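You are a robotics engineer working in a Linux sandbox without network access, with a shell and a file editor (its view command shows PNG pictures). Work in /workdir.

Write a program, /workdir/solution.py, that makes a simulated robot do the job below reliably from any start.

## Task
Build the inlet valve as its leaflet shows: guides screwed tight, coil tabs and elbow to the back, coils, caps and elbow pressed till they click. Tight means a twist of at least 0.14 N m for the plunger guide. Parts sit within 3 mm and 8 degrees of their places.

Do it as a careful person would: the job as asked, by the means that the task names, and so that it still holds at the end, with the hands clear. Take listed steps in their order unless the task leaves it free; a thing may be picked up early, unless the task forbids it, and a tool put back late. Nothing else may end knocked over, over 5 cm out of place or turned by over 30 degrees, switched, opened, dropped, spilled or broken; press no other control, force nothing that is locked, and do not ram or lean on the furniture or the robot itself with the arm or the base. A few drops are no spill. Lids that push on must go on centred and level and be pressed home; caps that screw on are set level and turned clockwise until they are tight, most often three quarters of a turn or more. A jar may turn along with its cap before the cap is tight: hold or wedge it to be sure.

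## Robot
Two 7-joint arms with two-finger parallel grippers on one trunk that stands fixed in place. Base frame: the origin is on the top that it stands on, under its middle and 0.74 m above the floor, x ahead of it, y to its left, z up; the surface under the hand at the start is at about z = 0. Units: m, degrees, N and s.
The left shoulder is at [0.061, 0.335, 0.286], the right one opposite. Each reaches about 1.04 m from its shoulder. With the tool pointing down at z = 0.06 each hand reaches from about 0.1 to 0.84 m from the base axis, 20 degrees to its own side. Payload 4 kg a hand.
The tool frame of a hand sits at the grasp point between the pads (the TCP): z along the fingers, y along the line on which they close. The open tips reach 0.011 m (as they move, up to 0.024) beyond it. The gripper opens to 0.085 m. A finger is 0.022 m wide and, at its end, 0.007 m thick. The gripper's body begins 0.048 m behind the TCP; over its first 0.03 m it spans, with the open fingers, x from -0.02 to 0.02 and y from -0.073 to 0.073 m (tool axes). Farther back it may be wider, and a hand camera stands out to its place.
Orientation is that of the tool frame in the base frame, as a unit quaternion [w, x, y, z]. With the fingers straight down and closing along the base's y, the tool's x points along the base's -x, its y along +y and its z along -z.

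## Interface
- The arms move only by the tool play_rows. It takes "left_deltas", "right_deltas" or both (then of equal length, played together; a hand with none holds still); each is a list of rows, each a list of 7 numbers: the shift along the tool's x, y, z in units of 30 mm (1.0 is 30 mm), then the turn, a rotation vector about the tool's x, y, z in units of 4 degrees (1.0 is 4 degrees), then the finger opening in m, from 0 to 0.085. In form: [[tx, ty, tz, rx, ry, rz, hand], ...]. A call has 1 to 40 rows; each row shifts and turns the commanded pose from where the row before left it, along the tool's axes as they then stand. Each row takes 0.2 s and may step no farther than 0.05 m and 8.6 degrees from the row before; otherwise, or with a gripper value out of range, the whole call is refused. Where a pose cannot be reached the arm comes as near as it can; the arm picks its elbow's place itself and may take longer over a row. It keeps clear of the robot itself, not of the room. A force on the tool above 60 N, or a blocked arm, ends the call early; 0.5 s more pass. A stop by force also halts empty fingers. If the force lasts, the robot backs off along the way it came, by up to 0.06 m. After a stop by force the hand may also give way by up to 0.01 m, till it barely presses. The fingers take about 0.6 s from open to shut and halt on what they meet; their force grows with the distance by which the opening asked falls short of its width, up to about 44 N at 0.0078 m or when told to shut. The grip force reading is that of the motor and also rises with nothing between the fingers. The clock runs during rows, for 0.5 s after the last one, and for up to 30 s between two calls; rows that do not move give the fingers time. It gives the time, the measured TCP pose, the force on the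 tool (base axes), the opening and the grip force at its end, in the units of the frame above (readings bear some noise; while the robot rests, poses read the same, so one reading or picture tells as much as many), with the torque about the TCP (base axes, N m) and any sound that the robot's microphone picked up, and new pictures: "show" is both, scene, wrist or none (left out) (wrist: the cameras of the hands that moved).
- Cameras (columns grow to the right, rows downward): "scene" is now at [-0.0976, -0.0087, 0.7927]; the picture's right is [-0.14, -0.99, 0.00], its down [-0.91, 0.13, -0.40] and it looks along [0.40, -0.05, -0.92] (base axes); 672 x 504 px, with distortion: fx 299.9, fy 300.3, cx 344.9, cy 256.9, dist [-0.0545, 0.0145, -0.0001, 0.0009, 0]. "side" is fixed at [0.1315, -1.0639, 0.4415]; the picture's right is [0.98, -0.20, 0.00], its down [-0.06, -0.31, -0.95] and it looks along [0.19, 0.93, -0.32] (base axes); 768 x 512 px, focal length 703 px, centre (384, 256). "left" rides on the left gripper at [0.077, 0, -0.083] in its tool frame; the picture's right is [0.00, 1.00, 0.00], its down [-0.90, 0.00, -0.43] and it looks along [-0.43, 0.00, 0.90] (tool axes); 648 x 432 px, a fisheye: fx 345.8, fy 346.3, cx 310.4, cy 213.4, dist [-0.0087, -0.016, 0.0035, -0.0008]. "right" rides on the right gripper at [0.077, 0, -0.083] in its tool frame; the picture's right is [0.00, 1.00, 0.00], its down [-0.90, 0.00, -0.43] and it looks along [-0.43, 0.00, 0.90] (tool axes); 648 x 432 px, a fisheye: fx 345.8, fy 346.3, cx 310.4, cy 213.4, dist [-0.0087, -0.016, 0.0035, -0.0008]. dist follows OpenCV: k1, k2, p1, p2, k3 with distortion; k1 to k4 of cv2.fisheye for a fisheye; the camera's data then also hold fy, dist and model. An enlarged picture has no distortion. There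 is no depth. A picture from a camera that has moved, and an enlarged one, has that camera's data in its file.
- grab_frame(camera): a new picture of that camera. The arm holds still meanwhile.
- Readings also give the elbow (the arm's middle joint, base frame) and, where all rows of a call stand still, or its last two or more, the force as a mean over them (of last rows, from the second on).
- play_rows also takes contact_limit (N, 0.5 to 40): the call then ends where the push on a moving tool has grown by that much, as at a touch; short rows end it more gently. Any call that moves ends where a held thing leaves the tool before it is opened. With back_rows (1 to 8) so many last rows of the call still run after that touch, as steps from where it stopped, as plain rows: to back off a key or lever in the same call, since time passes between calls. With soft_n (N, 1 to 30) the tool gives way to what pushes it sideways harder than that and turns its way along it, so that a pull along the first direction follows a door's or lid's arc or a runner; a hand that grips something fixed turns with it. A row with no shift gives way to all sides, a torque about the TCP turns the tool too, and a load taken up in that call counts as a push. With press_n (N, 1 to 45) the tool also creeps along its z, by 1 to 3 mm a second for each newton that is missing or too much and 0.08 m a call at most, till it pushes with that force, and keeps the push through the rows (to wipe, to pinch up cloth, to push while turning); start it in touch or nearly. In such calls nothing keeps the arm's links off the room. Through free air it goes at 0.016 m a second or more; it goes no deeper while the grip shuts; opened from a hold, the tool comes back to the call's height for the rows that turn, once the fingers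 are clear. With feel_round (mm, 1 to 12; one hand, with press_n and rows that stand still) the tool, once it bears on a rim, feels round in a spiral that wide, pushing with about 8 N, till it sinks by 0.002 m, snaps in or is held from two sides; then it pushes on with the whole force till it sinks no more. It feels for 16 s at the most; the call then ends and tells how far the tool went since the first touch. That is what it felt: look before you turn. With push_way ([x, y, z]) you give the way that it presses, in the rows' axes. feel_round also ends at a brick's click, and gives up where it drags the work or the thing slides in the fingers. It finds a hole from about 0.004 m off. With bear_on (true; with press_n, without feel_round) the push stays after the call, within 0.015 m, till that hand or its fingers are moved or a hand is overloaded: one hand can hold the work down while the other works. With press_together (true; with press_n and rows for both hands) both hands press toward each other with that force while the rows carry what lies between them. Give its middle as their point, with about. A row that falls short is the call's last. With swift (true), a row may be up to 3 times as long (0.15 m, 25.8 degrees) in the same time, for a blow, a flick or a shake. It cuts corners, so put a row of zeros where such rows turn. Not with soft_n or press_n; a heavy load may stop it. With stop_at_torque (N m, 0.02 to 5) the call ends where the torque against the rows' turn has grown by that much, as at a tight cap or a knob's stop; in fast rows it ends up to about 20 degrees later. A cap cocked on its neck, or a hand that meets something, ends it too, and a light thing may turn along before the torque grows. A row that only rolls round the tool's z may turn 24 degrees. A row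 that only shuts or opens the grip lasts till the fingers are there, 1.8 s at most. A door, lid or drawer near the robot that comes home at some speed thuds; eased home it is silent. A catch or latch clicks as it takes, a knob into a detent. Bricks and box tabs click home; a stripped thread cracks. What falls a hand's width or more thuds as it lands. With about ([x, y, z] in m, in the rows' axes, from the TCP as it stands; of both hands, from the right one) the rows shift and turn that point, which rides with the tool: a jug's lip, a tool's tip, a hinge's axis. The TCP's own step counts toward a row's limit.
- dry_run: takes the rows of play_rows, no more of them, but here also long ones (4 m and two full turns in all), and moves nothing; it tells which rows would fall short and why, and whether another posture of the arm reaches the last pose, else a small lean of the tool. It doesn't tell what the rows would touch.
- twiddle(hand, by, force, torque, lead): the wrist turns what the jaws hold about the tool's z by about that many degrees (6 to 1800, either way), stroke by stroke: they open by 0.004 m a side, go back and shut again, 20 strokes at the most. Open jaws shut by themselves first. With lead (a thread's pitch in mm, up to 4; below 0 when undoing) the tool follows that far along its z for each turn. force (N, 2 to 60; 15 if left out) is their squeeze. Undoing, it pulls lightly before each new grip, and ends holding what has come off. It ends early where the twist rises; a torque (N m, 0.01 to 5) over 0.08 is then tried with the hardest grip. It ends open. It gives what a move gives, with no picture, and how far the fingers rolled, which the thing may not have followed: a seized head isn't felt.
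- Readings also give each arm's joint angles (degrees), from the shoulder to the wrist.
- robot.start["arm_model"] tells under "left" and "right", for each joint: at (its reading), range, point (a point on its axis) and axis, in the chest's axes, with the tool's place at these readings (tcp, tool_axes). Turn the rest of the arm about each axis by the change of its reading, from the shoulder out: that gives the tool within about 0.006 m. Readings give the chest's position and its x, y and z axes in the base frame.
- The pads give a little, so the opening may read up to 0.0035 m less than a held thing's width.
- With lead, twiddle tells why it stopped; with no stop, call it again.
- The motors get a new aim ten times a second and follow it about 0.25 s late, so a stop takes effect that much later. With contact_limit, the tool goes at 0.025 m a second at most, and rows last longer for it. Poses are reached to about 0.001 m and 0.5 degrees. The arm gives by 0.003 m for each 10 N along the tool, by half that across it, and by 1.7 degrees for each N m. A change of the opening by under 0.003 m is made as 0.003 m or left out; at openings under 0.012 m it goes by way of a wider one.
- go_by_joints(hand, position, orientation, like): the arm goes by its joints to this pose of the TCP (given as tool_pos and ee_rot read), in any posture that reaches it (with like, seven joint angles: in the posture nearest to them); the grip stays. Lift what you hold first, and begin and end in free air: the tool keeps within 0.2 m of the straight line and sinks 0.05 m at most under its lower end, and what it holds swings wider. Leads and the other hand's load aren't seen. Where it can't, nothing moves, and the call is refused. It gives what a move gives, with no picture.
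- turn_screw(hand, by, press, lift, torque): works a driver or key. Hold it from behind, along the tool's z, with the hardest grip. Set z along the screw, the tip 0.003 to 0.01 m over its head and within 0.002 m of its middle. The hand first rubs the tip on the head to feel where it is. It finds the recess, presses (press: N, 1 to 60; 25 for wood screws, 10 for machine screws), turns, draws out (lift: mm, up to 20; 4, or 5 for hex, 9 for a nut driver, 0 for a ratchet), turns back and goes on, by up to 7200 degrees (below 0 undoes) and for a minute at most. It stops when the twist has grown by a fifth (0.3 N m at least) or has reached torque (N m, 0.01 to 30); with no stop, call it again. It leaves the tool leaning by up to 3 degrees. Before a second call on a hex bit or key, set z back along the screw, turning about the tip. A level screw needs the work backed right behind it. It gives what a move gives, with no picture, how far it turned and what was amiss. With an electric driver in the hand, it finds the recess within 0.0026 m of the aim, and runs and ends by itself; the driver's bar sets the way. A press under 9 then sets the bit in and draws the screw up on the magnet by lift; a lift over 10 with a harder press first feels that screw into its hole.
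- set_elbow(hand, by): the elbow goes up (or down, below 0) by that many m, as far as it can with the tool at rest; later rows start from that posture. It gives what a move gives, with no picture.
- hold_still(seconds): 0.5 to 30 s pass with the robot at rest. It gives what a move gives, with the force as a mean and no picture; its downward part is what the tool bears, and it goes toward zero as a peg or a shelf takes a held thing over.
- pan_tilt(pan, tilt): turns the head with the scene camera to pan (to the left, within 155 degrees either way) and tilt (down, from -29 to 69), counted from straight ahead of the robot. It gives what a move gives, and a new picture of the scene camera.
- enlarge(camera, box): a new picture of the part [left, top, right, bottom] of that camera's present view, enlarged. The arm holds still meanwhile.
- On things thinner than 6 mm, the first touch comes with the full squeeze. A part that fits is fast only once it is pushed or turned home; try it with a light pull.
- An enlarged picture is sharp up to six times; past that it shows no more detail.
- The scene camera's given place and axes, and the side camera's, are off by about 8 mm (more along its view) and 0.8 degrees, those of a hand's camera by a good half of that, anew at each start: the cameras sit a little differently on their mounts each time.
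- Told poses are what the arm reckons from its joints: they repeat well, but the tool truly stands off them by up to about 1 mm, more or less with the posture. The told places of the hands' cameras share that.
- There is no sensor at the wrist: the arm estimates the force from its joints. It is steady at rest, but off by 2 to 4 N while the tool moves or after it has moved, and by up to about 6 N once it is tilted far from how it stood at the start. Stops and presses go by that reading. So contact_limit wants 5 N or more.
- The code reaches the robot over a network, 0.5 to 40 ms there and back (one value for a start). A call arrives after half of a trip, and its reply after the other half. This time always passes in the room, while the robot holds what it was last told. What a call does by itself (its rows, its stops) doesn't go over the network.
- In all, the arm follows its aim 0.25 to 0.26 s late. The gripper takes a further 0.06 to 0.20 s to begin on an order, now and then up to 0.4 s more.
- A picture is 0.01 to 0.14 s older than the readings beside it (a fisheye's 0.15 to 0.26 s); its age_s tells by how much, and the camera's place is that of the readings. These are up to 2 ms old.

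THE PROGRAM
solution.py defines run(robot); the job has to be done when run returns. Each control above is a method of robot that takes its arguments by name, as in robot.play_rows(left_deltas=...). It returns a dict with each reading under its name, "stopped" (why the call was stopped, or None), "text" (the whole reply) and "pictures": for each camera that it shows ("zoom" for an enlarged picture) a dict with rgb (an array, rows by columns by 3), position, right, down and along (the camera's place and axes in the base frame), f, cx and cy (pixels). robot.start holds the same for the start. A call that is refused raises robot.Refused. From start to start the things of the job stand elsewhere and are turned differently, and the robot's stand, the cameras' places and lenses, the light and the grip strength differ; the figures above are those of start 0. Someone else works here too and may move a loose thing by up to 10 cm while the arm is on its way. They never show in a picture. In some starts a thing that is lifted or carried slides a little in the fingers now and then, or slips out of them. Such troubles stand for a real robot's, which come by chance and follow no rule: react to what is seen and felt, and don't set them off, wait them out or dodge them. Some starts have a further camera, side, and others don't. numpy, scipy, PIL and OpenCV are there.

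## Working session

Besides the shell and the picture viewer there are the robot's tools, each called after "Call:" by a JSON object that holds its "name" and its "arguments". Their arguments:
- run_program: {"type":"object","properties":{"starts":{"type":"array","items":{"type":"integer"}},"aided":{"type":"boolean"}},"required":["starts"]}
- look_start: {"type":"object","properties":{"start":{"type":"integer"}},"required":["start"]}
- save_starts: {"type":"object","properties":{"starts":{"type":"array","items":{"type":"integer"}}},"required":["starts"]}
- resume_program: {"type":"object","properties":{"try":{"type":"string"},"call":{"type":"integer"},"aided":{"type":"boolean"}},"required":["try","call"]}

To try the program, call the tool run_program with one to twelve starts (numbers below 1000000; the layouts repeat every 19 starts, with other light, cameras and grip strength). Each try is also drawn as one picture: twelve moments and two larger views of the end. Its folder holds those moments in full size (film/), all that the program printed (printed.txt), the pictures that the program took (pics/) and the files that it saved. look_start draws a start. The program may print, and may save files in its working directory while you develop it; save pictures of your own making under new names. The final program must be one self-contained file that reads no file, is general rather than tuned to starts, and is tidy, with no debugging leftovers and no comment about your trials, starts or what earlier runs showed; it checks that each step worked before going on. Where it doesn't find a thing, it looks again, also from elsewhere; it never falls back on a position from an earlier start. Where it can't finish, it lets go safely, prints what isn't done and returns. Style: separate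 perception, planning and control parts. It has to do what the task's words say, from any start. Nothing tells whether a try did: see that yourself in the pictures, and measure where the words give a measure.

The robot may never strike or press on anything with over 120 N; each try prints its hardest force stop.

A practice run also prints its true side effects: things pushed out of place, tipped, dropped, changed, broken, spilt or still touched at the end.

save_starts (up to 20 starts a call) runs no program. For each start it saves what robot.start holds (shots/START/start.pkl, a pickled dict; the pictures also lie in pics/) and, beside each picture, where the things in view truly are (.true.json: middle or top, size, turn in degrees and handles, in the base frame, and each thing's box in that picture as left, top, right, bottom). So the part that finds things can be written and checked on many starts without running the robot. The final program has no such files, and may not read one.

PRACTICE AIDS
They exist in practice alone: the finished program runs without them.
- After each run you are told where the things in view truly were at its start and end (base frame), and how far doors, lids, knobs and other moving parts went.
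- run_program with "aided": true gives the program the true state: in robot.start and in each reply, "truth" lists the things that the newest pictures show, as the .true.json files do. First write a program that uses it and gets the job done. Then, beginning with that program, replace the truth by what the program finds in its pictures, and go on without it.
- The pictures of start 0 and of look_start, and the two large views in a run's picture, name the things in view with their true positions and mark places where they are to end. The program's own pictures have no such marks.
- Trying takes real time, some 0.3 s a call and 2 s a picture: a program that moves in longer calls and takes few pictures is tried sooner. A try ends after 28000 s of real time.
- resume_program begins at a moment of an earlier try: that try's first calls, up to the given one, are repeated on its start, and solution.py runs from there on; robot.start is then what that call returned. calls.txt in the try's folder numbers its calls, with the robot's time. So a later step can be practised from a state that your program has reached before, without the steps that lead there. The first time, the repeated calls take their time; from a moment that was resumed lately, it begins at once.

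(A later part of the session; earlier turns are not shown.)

```bash
cd /workdir && cat src/c_views* src/d_bench* src/d_finding*
```

```text
# ======================================================================================
# Perception: pictures, and fitting models to the edges in them
# ======================================================================================

def camera_frame(picture):
    axes = np.array([picture["right"], picture["down"], picture["along"]], float).T
    return frame(Rotation.from_matrix(axes).as_matrix(), picture["position"])


def colour_slopes(rgb, blur):
    """Colour gradients (x then y) of a picture with its shadows lifted, and their noise."""
    tones = cv2.GaussianBlur(np.log(rgb.astype(np.float32) + 25), (0, 0), blur)
    slopes = [cv2.Sobel(tones, -1, *order, scale=blur / 8) for order in ((1, 0), (0, 1))]
    return slopes, float(np.percentile(np.linalg.norm(slopes[0][::4, ::4], axis=-1), 30))


class View:
    """An undistorted picture with the pose of its camera (x right, y down, z along the view)."""

    def __init__(self, picture, tool=None, mounting=None):
        self.rgb = np.asarray(picture["rgb"])
        self.slopes = functools.lru_cache(maxsize=4)(functools.partial(colour_slopes, self.rgb))
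        self.size = np.array(self.rgb.shape[1::-1])
        self.focal = float(picture["f"])
        self.centre = np.array([picture["cx"], picture["cy"]]) - 0.5
        self.told = camera_frame(picture)
        self.tool = tool
        self.pose = self.told if mounting is None else self.mounted(mounting)
        self.blinds = []        # (model, pose) of the things that may stand in the way
        self.grey = None        # the board's tone in this light

    @property
    def eye(self):
        return self.pose[:3, 3]

    def mounted(self, mounting):
        """The pose of the view if its hand camera sits by so much off its nominal place."""
        camera = self.tool @ CAMERA_ON_TOOL
        return camera @ mounting @ inverse(camera) @ self.told

    def behind(self, *blinds):
        """The same view, with more things that may stand in the way."""
        view = copy.copy(self)
        view.blinds = [*self.blinds, *blinds]
        return view

    def moved(self, move):
        view = copy.copy(self)
        view.pose, view.blinds = move @ self.pose, [(model, move @ pose) for model, pose in self.blinds]
        return view

    def pixels(self, in_camera):
        return self.focal * in_camera[..., :2] / np.maximum(in_camera[..., 2:], 1e-3) + self.centre

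    def project(self, points):
        return self.pixels(carry(inverse(self.pose), np.asarray(points)))

    def rays(self, pixels):
        flat = (np.asarray(pixels, float) - self.centre) / self.focal
        return unit(np.concatenate([flat, np.ones_like(flat[..., :1])], -1) @ self.pose[:3, :3].T)

    def at_height(self, pixels, height):
        rays = self.rays(pixels)
        return self.eye + rays * (height - self.eye[2]) / np.minimum(rays[..., 2:], -1e-3)

    def within(self, pixels, margin=0):
        return np.all((pixels >= margin) & (pixels <= self.size - 1 - margin), axis=-1)

    def unblocked(self, points):
        """Whether each point lies in the picture with no known thing before it."""
        clear = self.within(self.project(points), 3)
        for model, pose in self.blinds:
            local = inverse(pose)
            clear[clear] = ~model.hides(carry(local, points[clear]), carry(local, self.eye))
        return clear

    def edges_across(self, pixels, normals, reach):
        """Offsets (px) and strengths (0 to 1) of the edges that cross each search line."""
        step = max(1.0, reach / 8)
        (slope_x, slope_y), noise = self.slopes(2 ** (round(2 * np.log2(step)) / 2) * 1.1)
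        count = int(np.ceil(reach / step)) + 1
        offsets = np.arange(-count, count + 1) * step
        spots = (pixels[:, None] + offsets[:, None] * normals[:, None]).astype(np.float32)
        gx, gy = (cv2.remap(g, spots, None, cv2.INTER_LINEAR) for g in (slope_x, slope_y))
        nx, ny = normals[:, None, :1], normals[:, None, 1:]
        across, along = np.linalg.norm(gx * nx + gy * ny, axis=-1), np.linalg.norm(gy * nx - gx * ny, axis=-1)
        before, here, after = across[:, :-2], across[:, 1:-1], across[:, 2:]
        peak = (here > before) & (here >= after)
        fine = 0.5 * (before - after) / np.minimum(before - 2 * here + after, -1e-9)
        power = np.maximum(here - 1.5 * along[:, 1:-1], 0) ** 2 * peak
        return offsets[1:-1] + step * fine * peak, power / (power + (0.012 + 3 * noise) ** 2)


class Sighting:
    """The visible edge points of a model at some pose, and the picture's edges near them."""

    def __init__(self, view, model, in_camera, reach):
        points, directions = model.lines(inverse(in_camera)[:3, 3])
        seen = view.unblocked(carry(view.pose @ in_camera, points))
        self.view, self.points, self.share_seen = view, points[seen], seen.mean() if len(seen) else 0.0
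        spots = carry(in_camera, self.points)
        self.pixels = view.pixels(spots)
        run = view.pixels(carry(in_camera, self.points + 1e-4 * directions[seen])) - self.pixels
        self.scale = view.focal / max(np.median(spots[:, 2]) if len(spots) else 1.0, 0.02)
        self.normals = unit(run[:, ::-1] * (1, -1))
        self.lengths = np.minimum(np.linalg.norm(run, axis=1) / (1e-4 * self.scale), 1.0)
        self.offsets = self.strengths = np.zeros((0, 1))
        if len(spots):
            self.offsets, self.strengths = view.edges_across(self.pixels, self.normals, max(reach * self.scale, 3))

    def moved(self, in_camera):
        """How far (px) each edge point goes across its edge when the model takes another pose."""
        return np.sum((self.view.pixels(carry(in_camera, self.points)) - self.pixels) * self.normals, axis=1)

    def match(self, moved, spread):
        """For each edge point: the way (px) to the picture's edges, and how sure that is."""
        gaps = self.offsets - moved[:, None]
        weights = self.strengths * np.exp(-0.5 * (gaps / max(spread * self.scale, 0.8)) ** 2)
        total = weights.sum(1)
        return (weights * gaps).sum(1) / (total + 1e-9), self.lengths * np.minimum(total, 1.0)

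    def support(self, moved):
        """The share of the edges that the picture bears out, with all directions counting alike."""
        angles = np.arctan2(self.normals[:, 1], self.normals[:, 0])
        bins = np.cos(angles - np.arange(8)[:, None] * np.pi / 8) ** 8
        return np.mean(bins @ self.match(moved, 0.25 * MM)[1] / np.maximum(bins @ self.lengths, 3.0))


def fit_edges(subjects, poses_for, loose, reaches, start=None):
    """Finds the unknowns that lay models' edges on their pictures' edges.

    subjects is a list of (view, model); poses_for(unknowns) gives each model's pose in its
    camera; loose tells how far each unknown may be expected to stray from zero; reaches are
    the ever shorter distances over which edges are sought. Returns the unknowns and, for each
    subject, the share of its edges that the picture bears out.
    """
    loose = np.asarray(loose, float)
    unknowns = np.zeros(len(loose)) if start is None else np.array(start, float)
    for reach in reaches:
        poses = poses_for(unknowns)
        sightings = [Sighting(view, model, pose, reach) for (view, model), pose in zip(subjects, poses)]
        nudged = [poses_for(unknowns + 1e-5 * axis) for axis in np.eye(len(loose))]
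        slopes = [np.stack([s.moved(other[i]) for other in nudged], 1) / 1e-5 for i, s in enumerate(sightings)]
        change = np.zeros(len(loose))
        for spread in reach * np.array([0.6, 0.6, 0.5, 0.4, 0.3, 0.3]):
            normal, pull = np.diag(loose ** -2.0), -(unknowns + change) / loose ** 2
            for sighting, slope in zip(sightings, slopes):
                gaps, weights = sighting.match(slope @ change, spread)
                weights = weights / max(3 * spread * sighting.scale, 2.0) ** 2
                normal = normal + slope.T @ (slope * weights[:, None])
                pull = pull + slope.T @ (weights * gaps)
            change += 1.3 * np.linalg.solve(normal, pull)
        unknowns = unknowns + change
    return unknowns, np.array([sighting.support(slope @ change) for sighting, slope in zip(sightings, slopes)])


class Setback(Exception):
    """Something did not go as planned, so things have to be looked at anew."""


@dataclasses.dataclass(eq=False)
class Thing:
    kind: Kind
    pose: np.ndarray
    support: float = 0.0        # the share of its edges that the pictures bore out
    score: float = 0.0          # all that spoke for it, as an area
    share: float = 0.0          # that as a share of all that could have

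    @property
    def merit(self):
        return self.score * self.support

    @property
    def credible(self):
        return self.support > 0.25 and self.share > 0.15

    @property
    def borne_out(self):
        """For a thing that was fitted to several views at once."""
        return self.support > 0.27 and self.share > (0.2 if self.support < 0.45 else 0.05)

    @property
    def sure(self):
        return self.support > 0.5 and self.share > 0.33

    def clashes(self, other):
        """Whether the two would take up the same room."""
        if np.linalg.norm(self.middle - other.middle) > self.radius + other.radius:
            return False
        small, large = sorted((self, other), key=lambda thing: thing.radius)
        points = carry(inverse(large.pose) @ small.pose, small.kind.model.skin(2 * MM)[0])
        return (np.mean(large.kind.model.distance(points) < -0.5 * MM) > 0.08
                or np.linalg.norm(self.middle - other.middle) < small.radius / 2)

    @property
    def body(self):
        return self.kind.model, self.pose

    @property
    def middle(self):
        return carry(self.pose, self.kind.model.bounds[0])

    @property
    def radius(self):
        return self.kind.model.bounds[1]

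    @property
    def tilt(self):
        return angle_between(self.pose[:3, 2], UP)


@dataclasses.dataclass(eq=False)
class Bench:
    """What is known of the board, the valve and the loose things round it."""

    board: np.ndarray
    valve: Thing = None
    loose: list = dataclasses.field(default_factory=list)

    @property
    def things(self):
        return self.loose + [self.valve] * (self.valve is not None)

    def without(self, *things):
        return Bench(self.board, self.valve, [thing for thing in self.loose if thing not in things])

    def ground(self, points):
        """The height of the table, the board or the valve's plate under each point, edges aside."""
        height = np.zeros(points.shape[:-1])
        levels = [(self.board, BOARD_HALF, BOARD_TOP)]
        if self.valve:
            levels.append((self.valve.pose, PLATE_HALF, PLATE_TOP))
        for pose, half, top in levels:
            over = np.all(np.abs(carry(inverse(pose), points)[..., :2]) <= half - 2.5 * MM, axis=-1)
            height[over] = pose[2, 3] + top
        return height

    def gap_under(self, kind, pose):
        points = carry(pose, np.vstack([kind.model.skin(2 * MM)[0], *kind.model.lattices]))
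        return np.min(points[:, 2] - self.ground(points))

    def obstacles(self, side):
        return [(BOARD, self.board), (ROOM, self.board), (ROBOT[side], np.eye(4)),
                *(thing.body for thing in self.things)]

    def blinds(self, target, size):
        """The things that are near enough to hide a target, other than the target itself."""
        return [thing.body for thing in self.things
                if size / 4 < np.linalg.norm(thing.middle - target) < size + thing.radius + 50 * MM]


def find_board(views, cell):
    """The rough pose of the board, a grey rectangle with wood round it, or None."""
    xs, ys = np.arange(-0.1, 0.8, cell), np.arange(-0.8, 0.8, cell)
    floor = np.stack(np.broadcast_arrays(xs[:, None], ys, BOARD_TOP), -1)
    total, count = np.zeros((2, len(xs), len(ys)), np.float32)
    for view in views:
        tones = np.log(view.rgb.astype(np.float32) + 10)
        pixels = view.project(floor).astype(np.float32)
        seen = view.within(pixels)
        total += seen * cv2.remap(cv2.GaussianBlur(tones[..., 0] - tones[..., 2], (0, 0), 1.5), pixels, None,
                                  cv2.INTER_LINEAR)
        count += seen
    warmth = total / np.maximum(count, 1)
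    wood = np.where(count > 0, ramp(warmth, *np.percentile(warmth[count > 0], (35, 75))), 0.3).astype(np.float32)
    grey_half = BOARD_HALF[::-1] - (RAIL_WIDTH, 0)
    inner, outer = (2 * np.rint((grey_half + rim) / cell).astype(int) + 1 for rim in (0, 40 * MM))
    best, best_score = None, 0.2
    for yaw in range(-12, 13):
        grid = carry(turn("z", yaw), floor)
        turned = cv2.remap(wood, np.float32((grid[..., 1::-1] - (ys[0], xs[0])) / cell), None, cv2.INTER_LINEAR)
        inside, whole = (cv2.boxFilter(turned, -1, tuple(size), normalize=False) for size in (inner, outer))
        score = (whole - inside) / (outer.prod() - inner.prod()) - 2 * inside / inner.prod()
        where = np.unravel_index(score.argmax(), score.shape)
        if score[where] > best_score:
            best, best_score = shift(*grid[where][:2]) @ turn("z", yaw), score[where]
    return best


def slid(pose, unknowns):
    """A pose moved along its own x and y and turned about its own z."""
    return pose @ small_move(np.array([unknowns[0], unknowns[1], 0, 0, 0, unknowns[2]]))


def refine_board(board, views):
    cameras = [inverse(view.pose) for view in views]
    unknowns, _ = fit_edges([(view, BOARD) for view in views], lambda u: cameras @ slid(board, u),
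                            (5 * MM, 5 * MM, 0.05), np.array([8, 5, 3, 1.5]) * MM)
    return slid(board, unknowns)


# How far a fit may shift (x, y, z) and turn (about x, y, z) a thing.
SLIDING = (4 * MM, 4 * MM, 0.05 * MM, 1e-3, 1e-3, 0.3)
TUMBLING = (4 * MM, 4 * MM, 2 * MM, 0.2, 0.2, 0.2)
LEVEL = (4 * MM, 4 * MM, 1 * MM, 1e-3, 1e-3, 0.05)
PINCHED = (2 * MM, 0.8 * MM, 0.2 * MM, 0.006, 0.03, 0.01)
SEATED = (0.3 * MM, 0.3 * MM, 2 * MM, 0.05, 0.05, 0.1)


def fit_thing(thing, views, reaches, loose, axes=None):
    """A thing fitted to the edges in the views; it shifts along and turns about these axes, else the base's."""
    pivot = frame(None if axes is None else axes[:3, :3], thing.middle)
    cameras, own = [inverse(view.pose) @ pivot for view in views], inverse(pivot) @ thing.pose
    unknowns, support = fit_edges([(view, thing.kind.model) for view in views],
                                  lambda u: cameras @ small_move(u) @ own, loose, np.array(reaches) * MM)
    return Thing(thing.kind, pivot @ small_move(unknowns) @ own, support.min())


def find_valve(clues, kind, near):
    """The valve as one view shows it, though its camera is not calibrated, or None."""
    points, normals, paints = kind.model.skin(7 * MM)
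    chosen = (normals[:, 2] > 0) & np.isin(paints, list(PAINTS))
    layers = np.array([list(PAINTS).index(paint) for paint in paints[chosen]]) * clues.maps[0].size
    worth = normals[chosen, 2] * np.where(paints[chosen] == "white", 0.2, 1.0)
    reach = np.arange(-0.12, 0.12, 5 * MM)
    poses = shifts([(near[0] + x, near[1] + y, BOARD_TOP) for x in reach for y in reach])
    poses = np.vstack([poses @ turn("z", yaw) for yaw in range(-24, 25, 6)])
    shown = np.maximum(clues.maps, 0)
    scores = np.concatenate([shown.take(layers + clues.places(clues.view.project(carry(some, points[chosen]))),
                                        mode="clip") @ worth for some in np.array_split(poses, 20)])
    for _ in range(3):
        best = poses[scores.argmax()]
        found = fit_thing(Thing(kind, best), [clues.view], (9, 6, 4, 2.5, 1.5), TUMBLING)
        if found.support > 0.45 and found.tilt < 5:
            return Thing(kind, shift(*found.pose[:2, 3], BOARD_TOP) @ turn("z", heading(found.pose)), found.support)
        scores[np.linalg.norm(poses[:, :3, 3] - best[:3, 3], axis=1) < 12 * MM] = -np.inf
    return None


def calibrate(views, valve):
    """How a hand camera sits on its mount, from several views of the valve; and the valve's pose."""
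    def poses_for(u):
        return [inverse(view.mounted(small_move(u[3:]))) @ slid(valve.pose, u) for view in views]

    unknowns, support = fit_edges([(view, VALVE.model) for view in views], poses_for,
                                  [5 * MM, 5 * MM, 0.05] + [4 * MM] * 3 + [0.01] * 3,
                                  np.array([9, 6, 4, 2.5, 1.5, 1]) * MM)
    return small_move(unknowns[3:]), Thing(VALVE, slid(valve.pose, unknowns), support.min())
```

```bash
cd /workdir && cat src/d_spotting* src/d_studying*
```

```text
# Each paint as ranges of brightness, red over green and green over blue, in logarithms against
# the board's grey; then what it costs to find something else where that paint should be.
PAINTS = {
    "red": ((-9, 9), (0.48, 9), (-0.3, 0.35), 1.0),
    "blue": ((-9, 9), (-9, -0.04), (-9, -0.22), 1.0),
    "green": ((-9, 9), (-9, -0.2), (0.1, 9), 1.0),
    "yellow": ((-9, 9), (0.05, 0.6), (0.62, 9), 1.0),
    "brown": ((-1.2, 9), (0.2, 0.48), (0.15, 0.62), 1.0),
    "black": ((-9, -0.55), (-0.14, 0.14), (-0.14, 0.2), 0.7),
    "white": ((0.1, 9), (-0.03, 0.1), (0.035, 0.2), 0.3),
    "steel": ((-1.4, 9), (-0.1, 0.1), (-0.1, 0.13), 0.25),
}
EDGE_WAYS = 8           # edges are sorted into so many directions
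EDGE_WORTH = 3 * MM     # an edge counts as much as a strip of paint this wide


@functools.lru_cache(maxsize=None)
def aspect(model, direction):
    """What shows of a model from afar: points on its paints and edges, as (point, way, paint, worth)."""
    middle, radius = model.bounds
    eye = middle + 0.3 * unit(direction)
    points, normals, paints = model.skin(round(radius / 8, 3))
    areas = np.sum(normals * unit(eye - points), axis=1)
    seen = (areas > 0) & np.isin(paints, list(PAINTS))
    seen[seen] = ~model.hides(points[seen], eye)
    every = max(1, round(radius / 9 / model.step))
    edges, ways = (column[::every] for column in model.lines(eye))
    lengths = every * model.step * np.linalg.norm(np.cross(ways, unit(direction)), axis=1)
    return (np.vstack([points[seen], edges]), np.vstack([0 * points[seen], ways]),
            np.array([list(PAINTS).index(paint) for paint in paints[seen]] + [-1] * len(edges)),
            np.concatenate([areas[seen], EDGE_WORTH * lengths]).astype(np.float32))


class Clues:
    """Coarse maps of how much each spot of a view speaks for each paint and each direction of edge."""

    CELL, BORDER = 0.9 * MM, 110

    def __init__(self, view):
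        self.view, self.from_base = view, inverse(view.pose)
        self.shrink = self.CELL * view.focal / np.linalg.norm(view.at_height(view.size / 2, 0.02) - view.eye)
        size = np.rint(view.size / self.shrink).astype(int)
        self.shrink = view.size / size
        tones = np.log(cv2.resize(view.rgb.astype(np.float32), size, interpolation=cv2.INTER_AREA) + 8) - view.grey
        features = tones.mean(-1), tones[..., 0] - tones[..., 1], tones[..., 1] - tones[..., 2]
        maps = []
        for paint, (*ranges, cost) in PAINTS.items():
            match = np.prod([ramp(feature, low - soft, low + soft) * ramp(feature, high + soft, high - soft)
                             for feature, (low, high), soft in zip(features, ranges, (0.2, 0.04, 0.04))], axis=0)
            telling = match * ramp(cv2.blur(match, (91, 91)), 0.7, 0.15)
            if paint == "steel":        # it mirrors what is round it, but never quite
                levels = np.clip(features[0] * 50 + 128, 0, 255).astype(np.uint8)
                odd = ramp(np.abs(levels.astype(np.float32) - cv2.medianBlur(levels, 31)), 4, 20)
                telling = np.maximum(0.5 * odd, match * cv2.medianBlur(np.uint8(match < 0.5), 31))
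            maps.append(telling - cost * (1 - match))
        maps += self.edge_maps(size)
        self.maps = np.pad(np.array(maps, np.float32), ((0, 0), (self.BORDER,) * 2, (self.BORDER,) * 2))

    def edge_maps(self, size):
        (slope_x, slope_y), noise = self.view.slopes(max(1.1, round(0.35 * self.shrink[0], 1)))
        xx, yy, xy = (np.sum(a * b, axis=-1) for a, b in ((slope_x, slope_x), (slope_y, slope_y), (slope_x, slope_y)))
        power, way = np.hypot(xx - yy, 2 * xy), np.arctan2(2 * xy, xx - yy)
        strength = power / (power + (0.02 + 3 * noise) ** 2)
        spread = np.ones((int(2 * self.shrink[0]) | 1,) * 2, np.uint8)
        maps = []
        for angle in np.arange(EDGE_WAYS) * 2 * np.pi / EDGE_WAYS:
            along = cv2.dilate(strength * np.maximum(np.cos(way - np.float32(angle)), 0) ** 2, spread)
            along = cv2.resize(along, size, interpolation=cv2.INTER_AREA)
            maps.append(along - cv2.blur(along, (25, 25)) - 0.15)
        return maps

    def cells(self, pixels):
        return np.floor(np.clip((pixels + 0.5) / self.shrink, -1e4, 1e4)).astype(np.int32) + self.BORDER

    def places(self, pixels):
        """Indices into the flattened first map."""
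        return self.cells(pixels) @ (1, self.maps.shape[2])

    def erase(self, model, pose):
        """Forgets what a known thing accounts for; of its floor, only the edges."""
        mask, in_camera = np.zeros(self.maps.shape[1:], np.uint8), self.from_base @ pose
        for points in model.lattices:
            points = carry(in_camera, points)
            if np.any(points[:, 2] > 0.02):
                cv2.fillConvexPoly(mask, cv2.convexHull(self.cells(self.view.pixels(points[points[:, 2] > 0.02]))), 1)
        if model.floor:
            eye = inverse(in_camera)[:3, 3]
            points = model.floor.lines(eye, 2 * MM)[0]
            cells = self.cells(self.view.pixels(carry(in_camera, points[~model.hides(points, eye)])))
            cells = cells[np.all((cells >= 0) & (cells < mask.shape[::-1]), axis=1)]
            mask[cells[:, 1], cells[:, 0]] = 1
        self.maps[:, cv2.dilate(mask, np.ones((5, 5), np.uint8)) > 0] = 0

    def stencil(self, kind, pose):
        """The places in the maps that speak for a thing at a pose, and what each is worth."""
        direction = unit((self.view.eye - pose[:3, 3]) @ pose[:3, :3] - kind.model.bounds[0])
        if kind.round:
            pose = pose @ turns("z", np.degrees(np.arctan2(direction[1], direction[0])))
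            direction = 3 * np.array([np.hypot(direction[0], direction[1]), 0, direction[2]])
        points, ways, paints, worth = aspect(kind.model, tuple(np.rint(4 * direction)))
        in_camera = self.from_base @ pose
        pixels = self.view.pixels(carry(in_camera, points))
        run = self.view.pixels(carry(in_camera, points + 1e-4 * ways)) - pixels
        way = np.rint(np.arctan2(-run[:, 0], run[:, 1]) / np.pi * EDGE_WAYS).astype(int) % EDGE_WAYS
        layers = np.where(paints < 0, len(PAINTS) + way, paints)
        return layers * self.maps[0].size + self.places(pixels), worth

    def weigh(self, thing):
        """All that speaks for a thing (as an area), and that as a share of all that could."""
        places, worth = self.stencil(thing.kind, thing.pose)
        values = self.maps.take(places, mode="clip")
        return values @ worth, values @ worth / max(worth[values != 0].sum(), 0.6 * worth.sum())

    def leads(self, kind):
        """Clusters of pixels at which a thing of this kind may have its middle."""
        radius = kind.model.bounds[1] / self.CELL
        every, span = int(np.clip(radius / 11, 1, 3)), int(1.2 * radius) | 1
        paint = np.maximum(self.maps[list(PAINTS).index(kind.colour)], 0)
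        density = cv2.blur(paint, (span, span))[::every, ::every]
        dense = density > 0.07
        cells, density = every * np.argwhere(dense)[:, ::-1], density[dense]
        while len(cells):
            near = np.abs(cells - cells[density.argmax()]).max(1) <= radius
            yield (cells[near] - self.BORDER + 0.5) * self.shrink - 0.5
            cells, density = cells[~near], density[~near]

    def guesses(self, kind, standing):
        """For each cluster of leads and each way of lying: the best (score, kind, rotation, pixel)."""
        centring, height = shifts(-kind.model.bounds[0]), BOARD_TOP + kind.model.bounds[1] / 2
        for cluster in self.leads(kind):
            centre = cluster.mean(0)
            origin, offsets = shifts(self.view.at_height(centre, height)), self.places(cluster) - self.places(centre)
            for tilt, spin in (rest for rest in kind.rests if (rest[0] == 0) == standing):
                yaws = [0] if kind.round and tilt % 180 == 0 else range(0, 180 if kind.reversible else 360, 15)
                tries = []
                for rotation in turns("z", yaws) @ turns("y", tilt) @ turns("z", spin):
                    places, worth = self.stencil(kind, origin @ rotation @ centring)
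                    scores = self.maps.take(offsets[:, None] + places, mode="clip") @ worth
                    if scores.max() > 0.12 * worth.sum():
                        tries.append((scores.max(), kind, rotation, cluster[scores.argmax()]))
                yield from sorted(tries, key=lambda guess: -guess[0])[:1]


def board_grey(view, bench):
    """The board's tone in a view, or None if too little of it shows."""
    pixels = np.stack(np.meshgrid(*(np.arange(8, n, 16) for n in view.size)), -1).reshape(-1, 2)
    pixels = pixels[bench.ground(view.at_height(pixels, BOARD_TOP)) == BOARD_TOP]
    tones = np.log(view.rgb[pixels[:, 1], pixels[:, 0]].astype(np.float32) + 8)
    tones = tones[np.ptp(tones, axis=1) < 0.25] if len(tones) else tones
    return np.median(tones, axis=0) if len(tones) > 200 else None


def rested(bench, kind, pose, eye):
    """The pose, slid along the line of sight until the thing touches the ground."""
    ray = carry(pose, kind.model.bounds[0]) - eye
    for _ in range(3):
        pose = shifts(-bench.gap_under(kind, pose) * ray / ray[2]) @ pose
    return pose


def examine(clues, bench, kind, rotation, pixel):
    """Fits one guess to the view."""
    view, (middle, radius) = clues.view, kind.model.bounds
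    standing = abs(rotation[2, 2]) > 0.99
    pose = rested(bench, kind, shifts(view.at_height(pixel, 0.02)) @ rotation @ shifts(-middle), view.eye)
    reach = max(radius / MM / (15 if standing else 6), 2.5)
    thing = fit_thing(Thing(kind, pose), [view], (reach, 2, 1), SLIDING if standing else TUMBLING)
    thing.pose = rested(bench, kind, thing.pose, view.eye)
    thing.score, thing.share = clues.weigh(thing)
    return thing


def spot(clues, bench, kinds):
    """The things of these kinds that the clues show."""
    clues, found = copy.copy(clues), []
    clues.maps = clues.maps.copy()
    for colour in dict.fromkeys(kind.colour for kind in kinds):
        fresh = []
        for standing in (True, False):
            guesses = [guess for kind in kinds if kind.colour == colour for guess in clues.guesses(kind, standing)]
            for best in itertools.islice(winners(clues, bench, guesses), 6):
                clashes = [thing for thing in fresh if thing.clashes(best)]
                if best.credible and best.merit > sum(thing.merit for thing in clashes):
                    fresh = [thing for thing in fresh if thing not in clashes] + [best]
            for thing in [thing for thing in fresh if thing.sure]:
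                clues.erase(thing.kind.model, thing.pose)
        for thing in fresh:
            clues.erase(thing.kind.model, thing.pose)
        found += fresh
    return found


def winners(clues, bench, guesses):
    """Of each group of guesses that vie for one place, the one that fits best."""
    guesses = sorted(guesses, key=lambda guess: -guess[0])
    while guesses:
        reach = guesses[0][1].model.bounds[1] / clues.CELL * clues.shrink[0]
        near = [np.linalg.norm(guess[3] - guesses[0][3]) < reach for guess in guesses]
        rivals = [examine(clues, bench, *guess[1:]) for guess in list(itertools.compress(guesses, near))[:3]]
        guesses = [guess for guess, used in zip(guesses, near) if not used]
        yield max(rivals, key=lambda thing: thing.merit)


def clues_in(view, bench):
    """The clues in a view that the hand, the room, the board and the valve do not account for."""
    clues = Clues(view)
    for body in (*view.blinds, (BOARD, bench.board), (ROOM, bench.board), (FEET, np.eye(4)), bench.valve.body):
        clues.erase(*body)
    return clues


def share_shown(view, thing):
    return view.unblocked(carry(thing.pose, thing.kind.model.skin(round(thing.radius / 4, 3))[0])).mean()


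def best_of(things):
    """The things that are left when the weaker of any two in one place is dropped."""
    kept = []
    for thing in sorted(things, key=lambda thing: -thing.merit):
        if not any(thing.clashes(other) for other in kept):
            kept.append(thing)
    return kept


def glimpse(view, bench):
    """The loose things that one view seems to show whole."""
    return [thing for thing in spot(clues_in(view, bench), bench, LOOSE_KINDS)
            if share_shown(view, thing) > 0.85 and not thing.clashes(bench.valve)]


def likely_headings(thing, all_clues):
    """A standing thing, turned about its axis in the ways that the clues speak for most."""
    if thing.kind.round:
        return [thing]
    things = [dataclasses.replace(thing, pose=thing.pose @ turned) for turned in turns("z", range(0, 360, 5))]
    scores = np.array([sum(clues.weigh(other)[0] for clues in all_clues) for other in things])
    return [things[index] for index in np.argsort(-scores)[:4]]


def study(views, bench, expected):
    """The loose things that two or more views of one place bear out together."""
    all_clues = [clues_in(view, bench) for view in views]
    guesses = [thing for clues in all_clues for thing in spot(clues, bench, LOOSE_KINDS)
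               if all(share_shown(view, thing) > 0.7 for view in views)]
    landmarks, found = [thing for thing in best_of(guesses) if thing.sure] + [bench.valve], []
    for guess in [expected, *guesses]:
        blinds = [other.body for other in landmarks if not other.clashes(guess)]
        standing, partial = guess.tilt < 1, [view.behind(*blinds) for view in views]
        thing = max((fit_thing(start, partial, (3, 2, 1), SLIDING if standing else TUMBLING)
                     for start in (likely_headings(guess, all_clues)[:2] if standing else [guess])),
                    key=lambda thing: thing.support)
        thing.score, thing.share = np.mean([clues.weigh(thing) for clues in all_clues], axis=0)
        gap = bench.gap_under(thing.kind, thing.pose)
        if abs(gap) < 3 * MM:
            thing.pose = rested(bench, thing.kind, thing.pose, np.mean([view.eye for view in views], axis=0))
        if thing.borne_out and gap > -3 * MM and not thing.clashes(bench.valve):
            found.append(thing)
    return best_of(found)


def follow_valve(valve, view):
    """The valve where a view shows it, if that is near where it was; else None."""
    for reaches in ((2.5, 1.5, 1), (9, 6, 4, 2.5, 1.5, 1)):
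        found = fit_thing(valve, [view], reaches, LEVEL)
        if found.support > 0.38 and abs(found.pose[2, 3] - BOARD_TOP) < 3 * MM:
            found.pose = shifts(found.pose[:3, 3]) @ turn("z", heading(found.pose))
            return found
    return None


def follow_load(load, view):
    """The thing in the fingers as a view shows it, slid or not, in the tool frame; or None.

    One view hardly tells depth, so a slide is taken to go the way that the weight pulls.
    """
    downhill = unit(-view.tool[2, :3] * (1, 0, 1))
    sight = view.tool @ turn_onto(UP, load.middle - CAMERA_ON_TOOL[:3, 3])

    def fitted(slid, tipped):
        moved = shifts(load.middle + slid * MM * downhill) @ turn("y", tipped) @ shifts(-load.middle) @ load.pose
        start = Thing(load.kind, view.tool @ moved)
        found = fit_thing(start, [view], (2.5, 1.5, 1), PINCHED, sight)
        strayed = np.linalg.norm(found.middle - start.middle) / MM
        found.pose = inverse(view.tool) @ found.pose
        found.score = found.support - 0.05 * bool(slid) - 0.08 * bool(tipped) - abs(slid) / 200 - strayed / 16
        return found

    best = fitted(0, 0)
    for enough, slides, tips in ((0.48, range(2, 13, 2), [0]), (0.33, range(-6, 19, 3), range(-30, 31, 10))):
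        if best.score < enough:
            best = max(best, *itertools.starmap(fitted, itertools.product(slides, tips)), key=lambda thing: thing.score)
    return best if best.support > 0.25 else None


@dataclasses.dataclass
class Misfit:
    """How a part is off its home."""

    across: float
    height: float
    tilt: float
    turned: float

    @classmethod
    def of(cls, step, valve, pose):
        error = inverse(valve.pose @ step.home) @ pose
        if step.kind.reversible and error[2, 2] < 0:
            error = error @ step.kind.flip
        return cls(np.hypot(error[0, 3], error[1, 3]), error[2, 3], angle_between(error[:3, 2], UP),
                   0.0 if step.kind.round else heading(error))

    def engaged(self, step):
        """Whether the part is in its place as far as a light push brings it."""
        return self.across < 2.5 * MM and self.height < step.proud + 1.5 * MM and self.tilt < 7

    @property
    def down(self):
        return self.across < 2 * MM and abs(self.height) < 2 * MM and self.tilt < 6

    @property
    def at_home(self):
        return self.down and abs(self.turned) < 5


def seated_part(step, valve, others, views):
    """The part of a step as the views show it in the valve, among the parts of the other steps; or None."""
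    views = [view.behind((valve_with(others).model, valve.pose)) for view in views]
    all_clues, seat = [Clues(view) for view in views], valve.pose @ step.home
    starts = [start for height in np.arange(0, step.proud + 3 * MM, 3.5 * MM)
              for start in likely_headings(Thing(step.kind, raised(seat, height)), all_clues)]
    part = max((fit_thing(start, views, (2.5, 1.5, 1), SEATED) for start in starts), key=lambda thing: thing.support)
    part.share = np.mean([clues.weigh(part)[1] for clues in all_clues])
    return part if part.support > 0.3 and part.share > 0.1 else None


def seems_gone(step, valve, others, views):
    """Whether views that should show the part of a step in the valve fail to."""
    part = Thing(step.kind, valve.pose @ step.home)
    views = [view.behind((valve_with(others).model, valve.pose)) for view in views]
    return any(fit_thing(part, [view], (1.5, 1), SEATED).support < 0.3 for view in views if share_shown(view, part) > 0.6)
```

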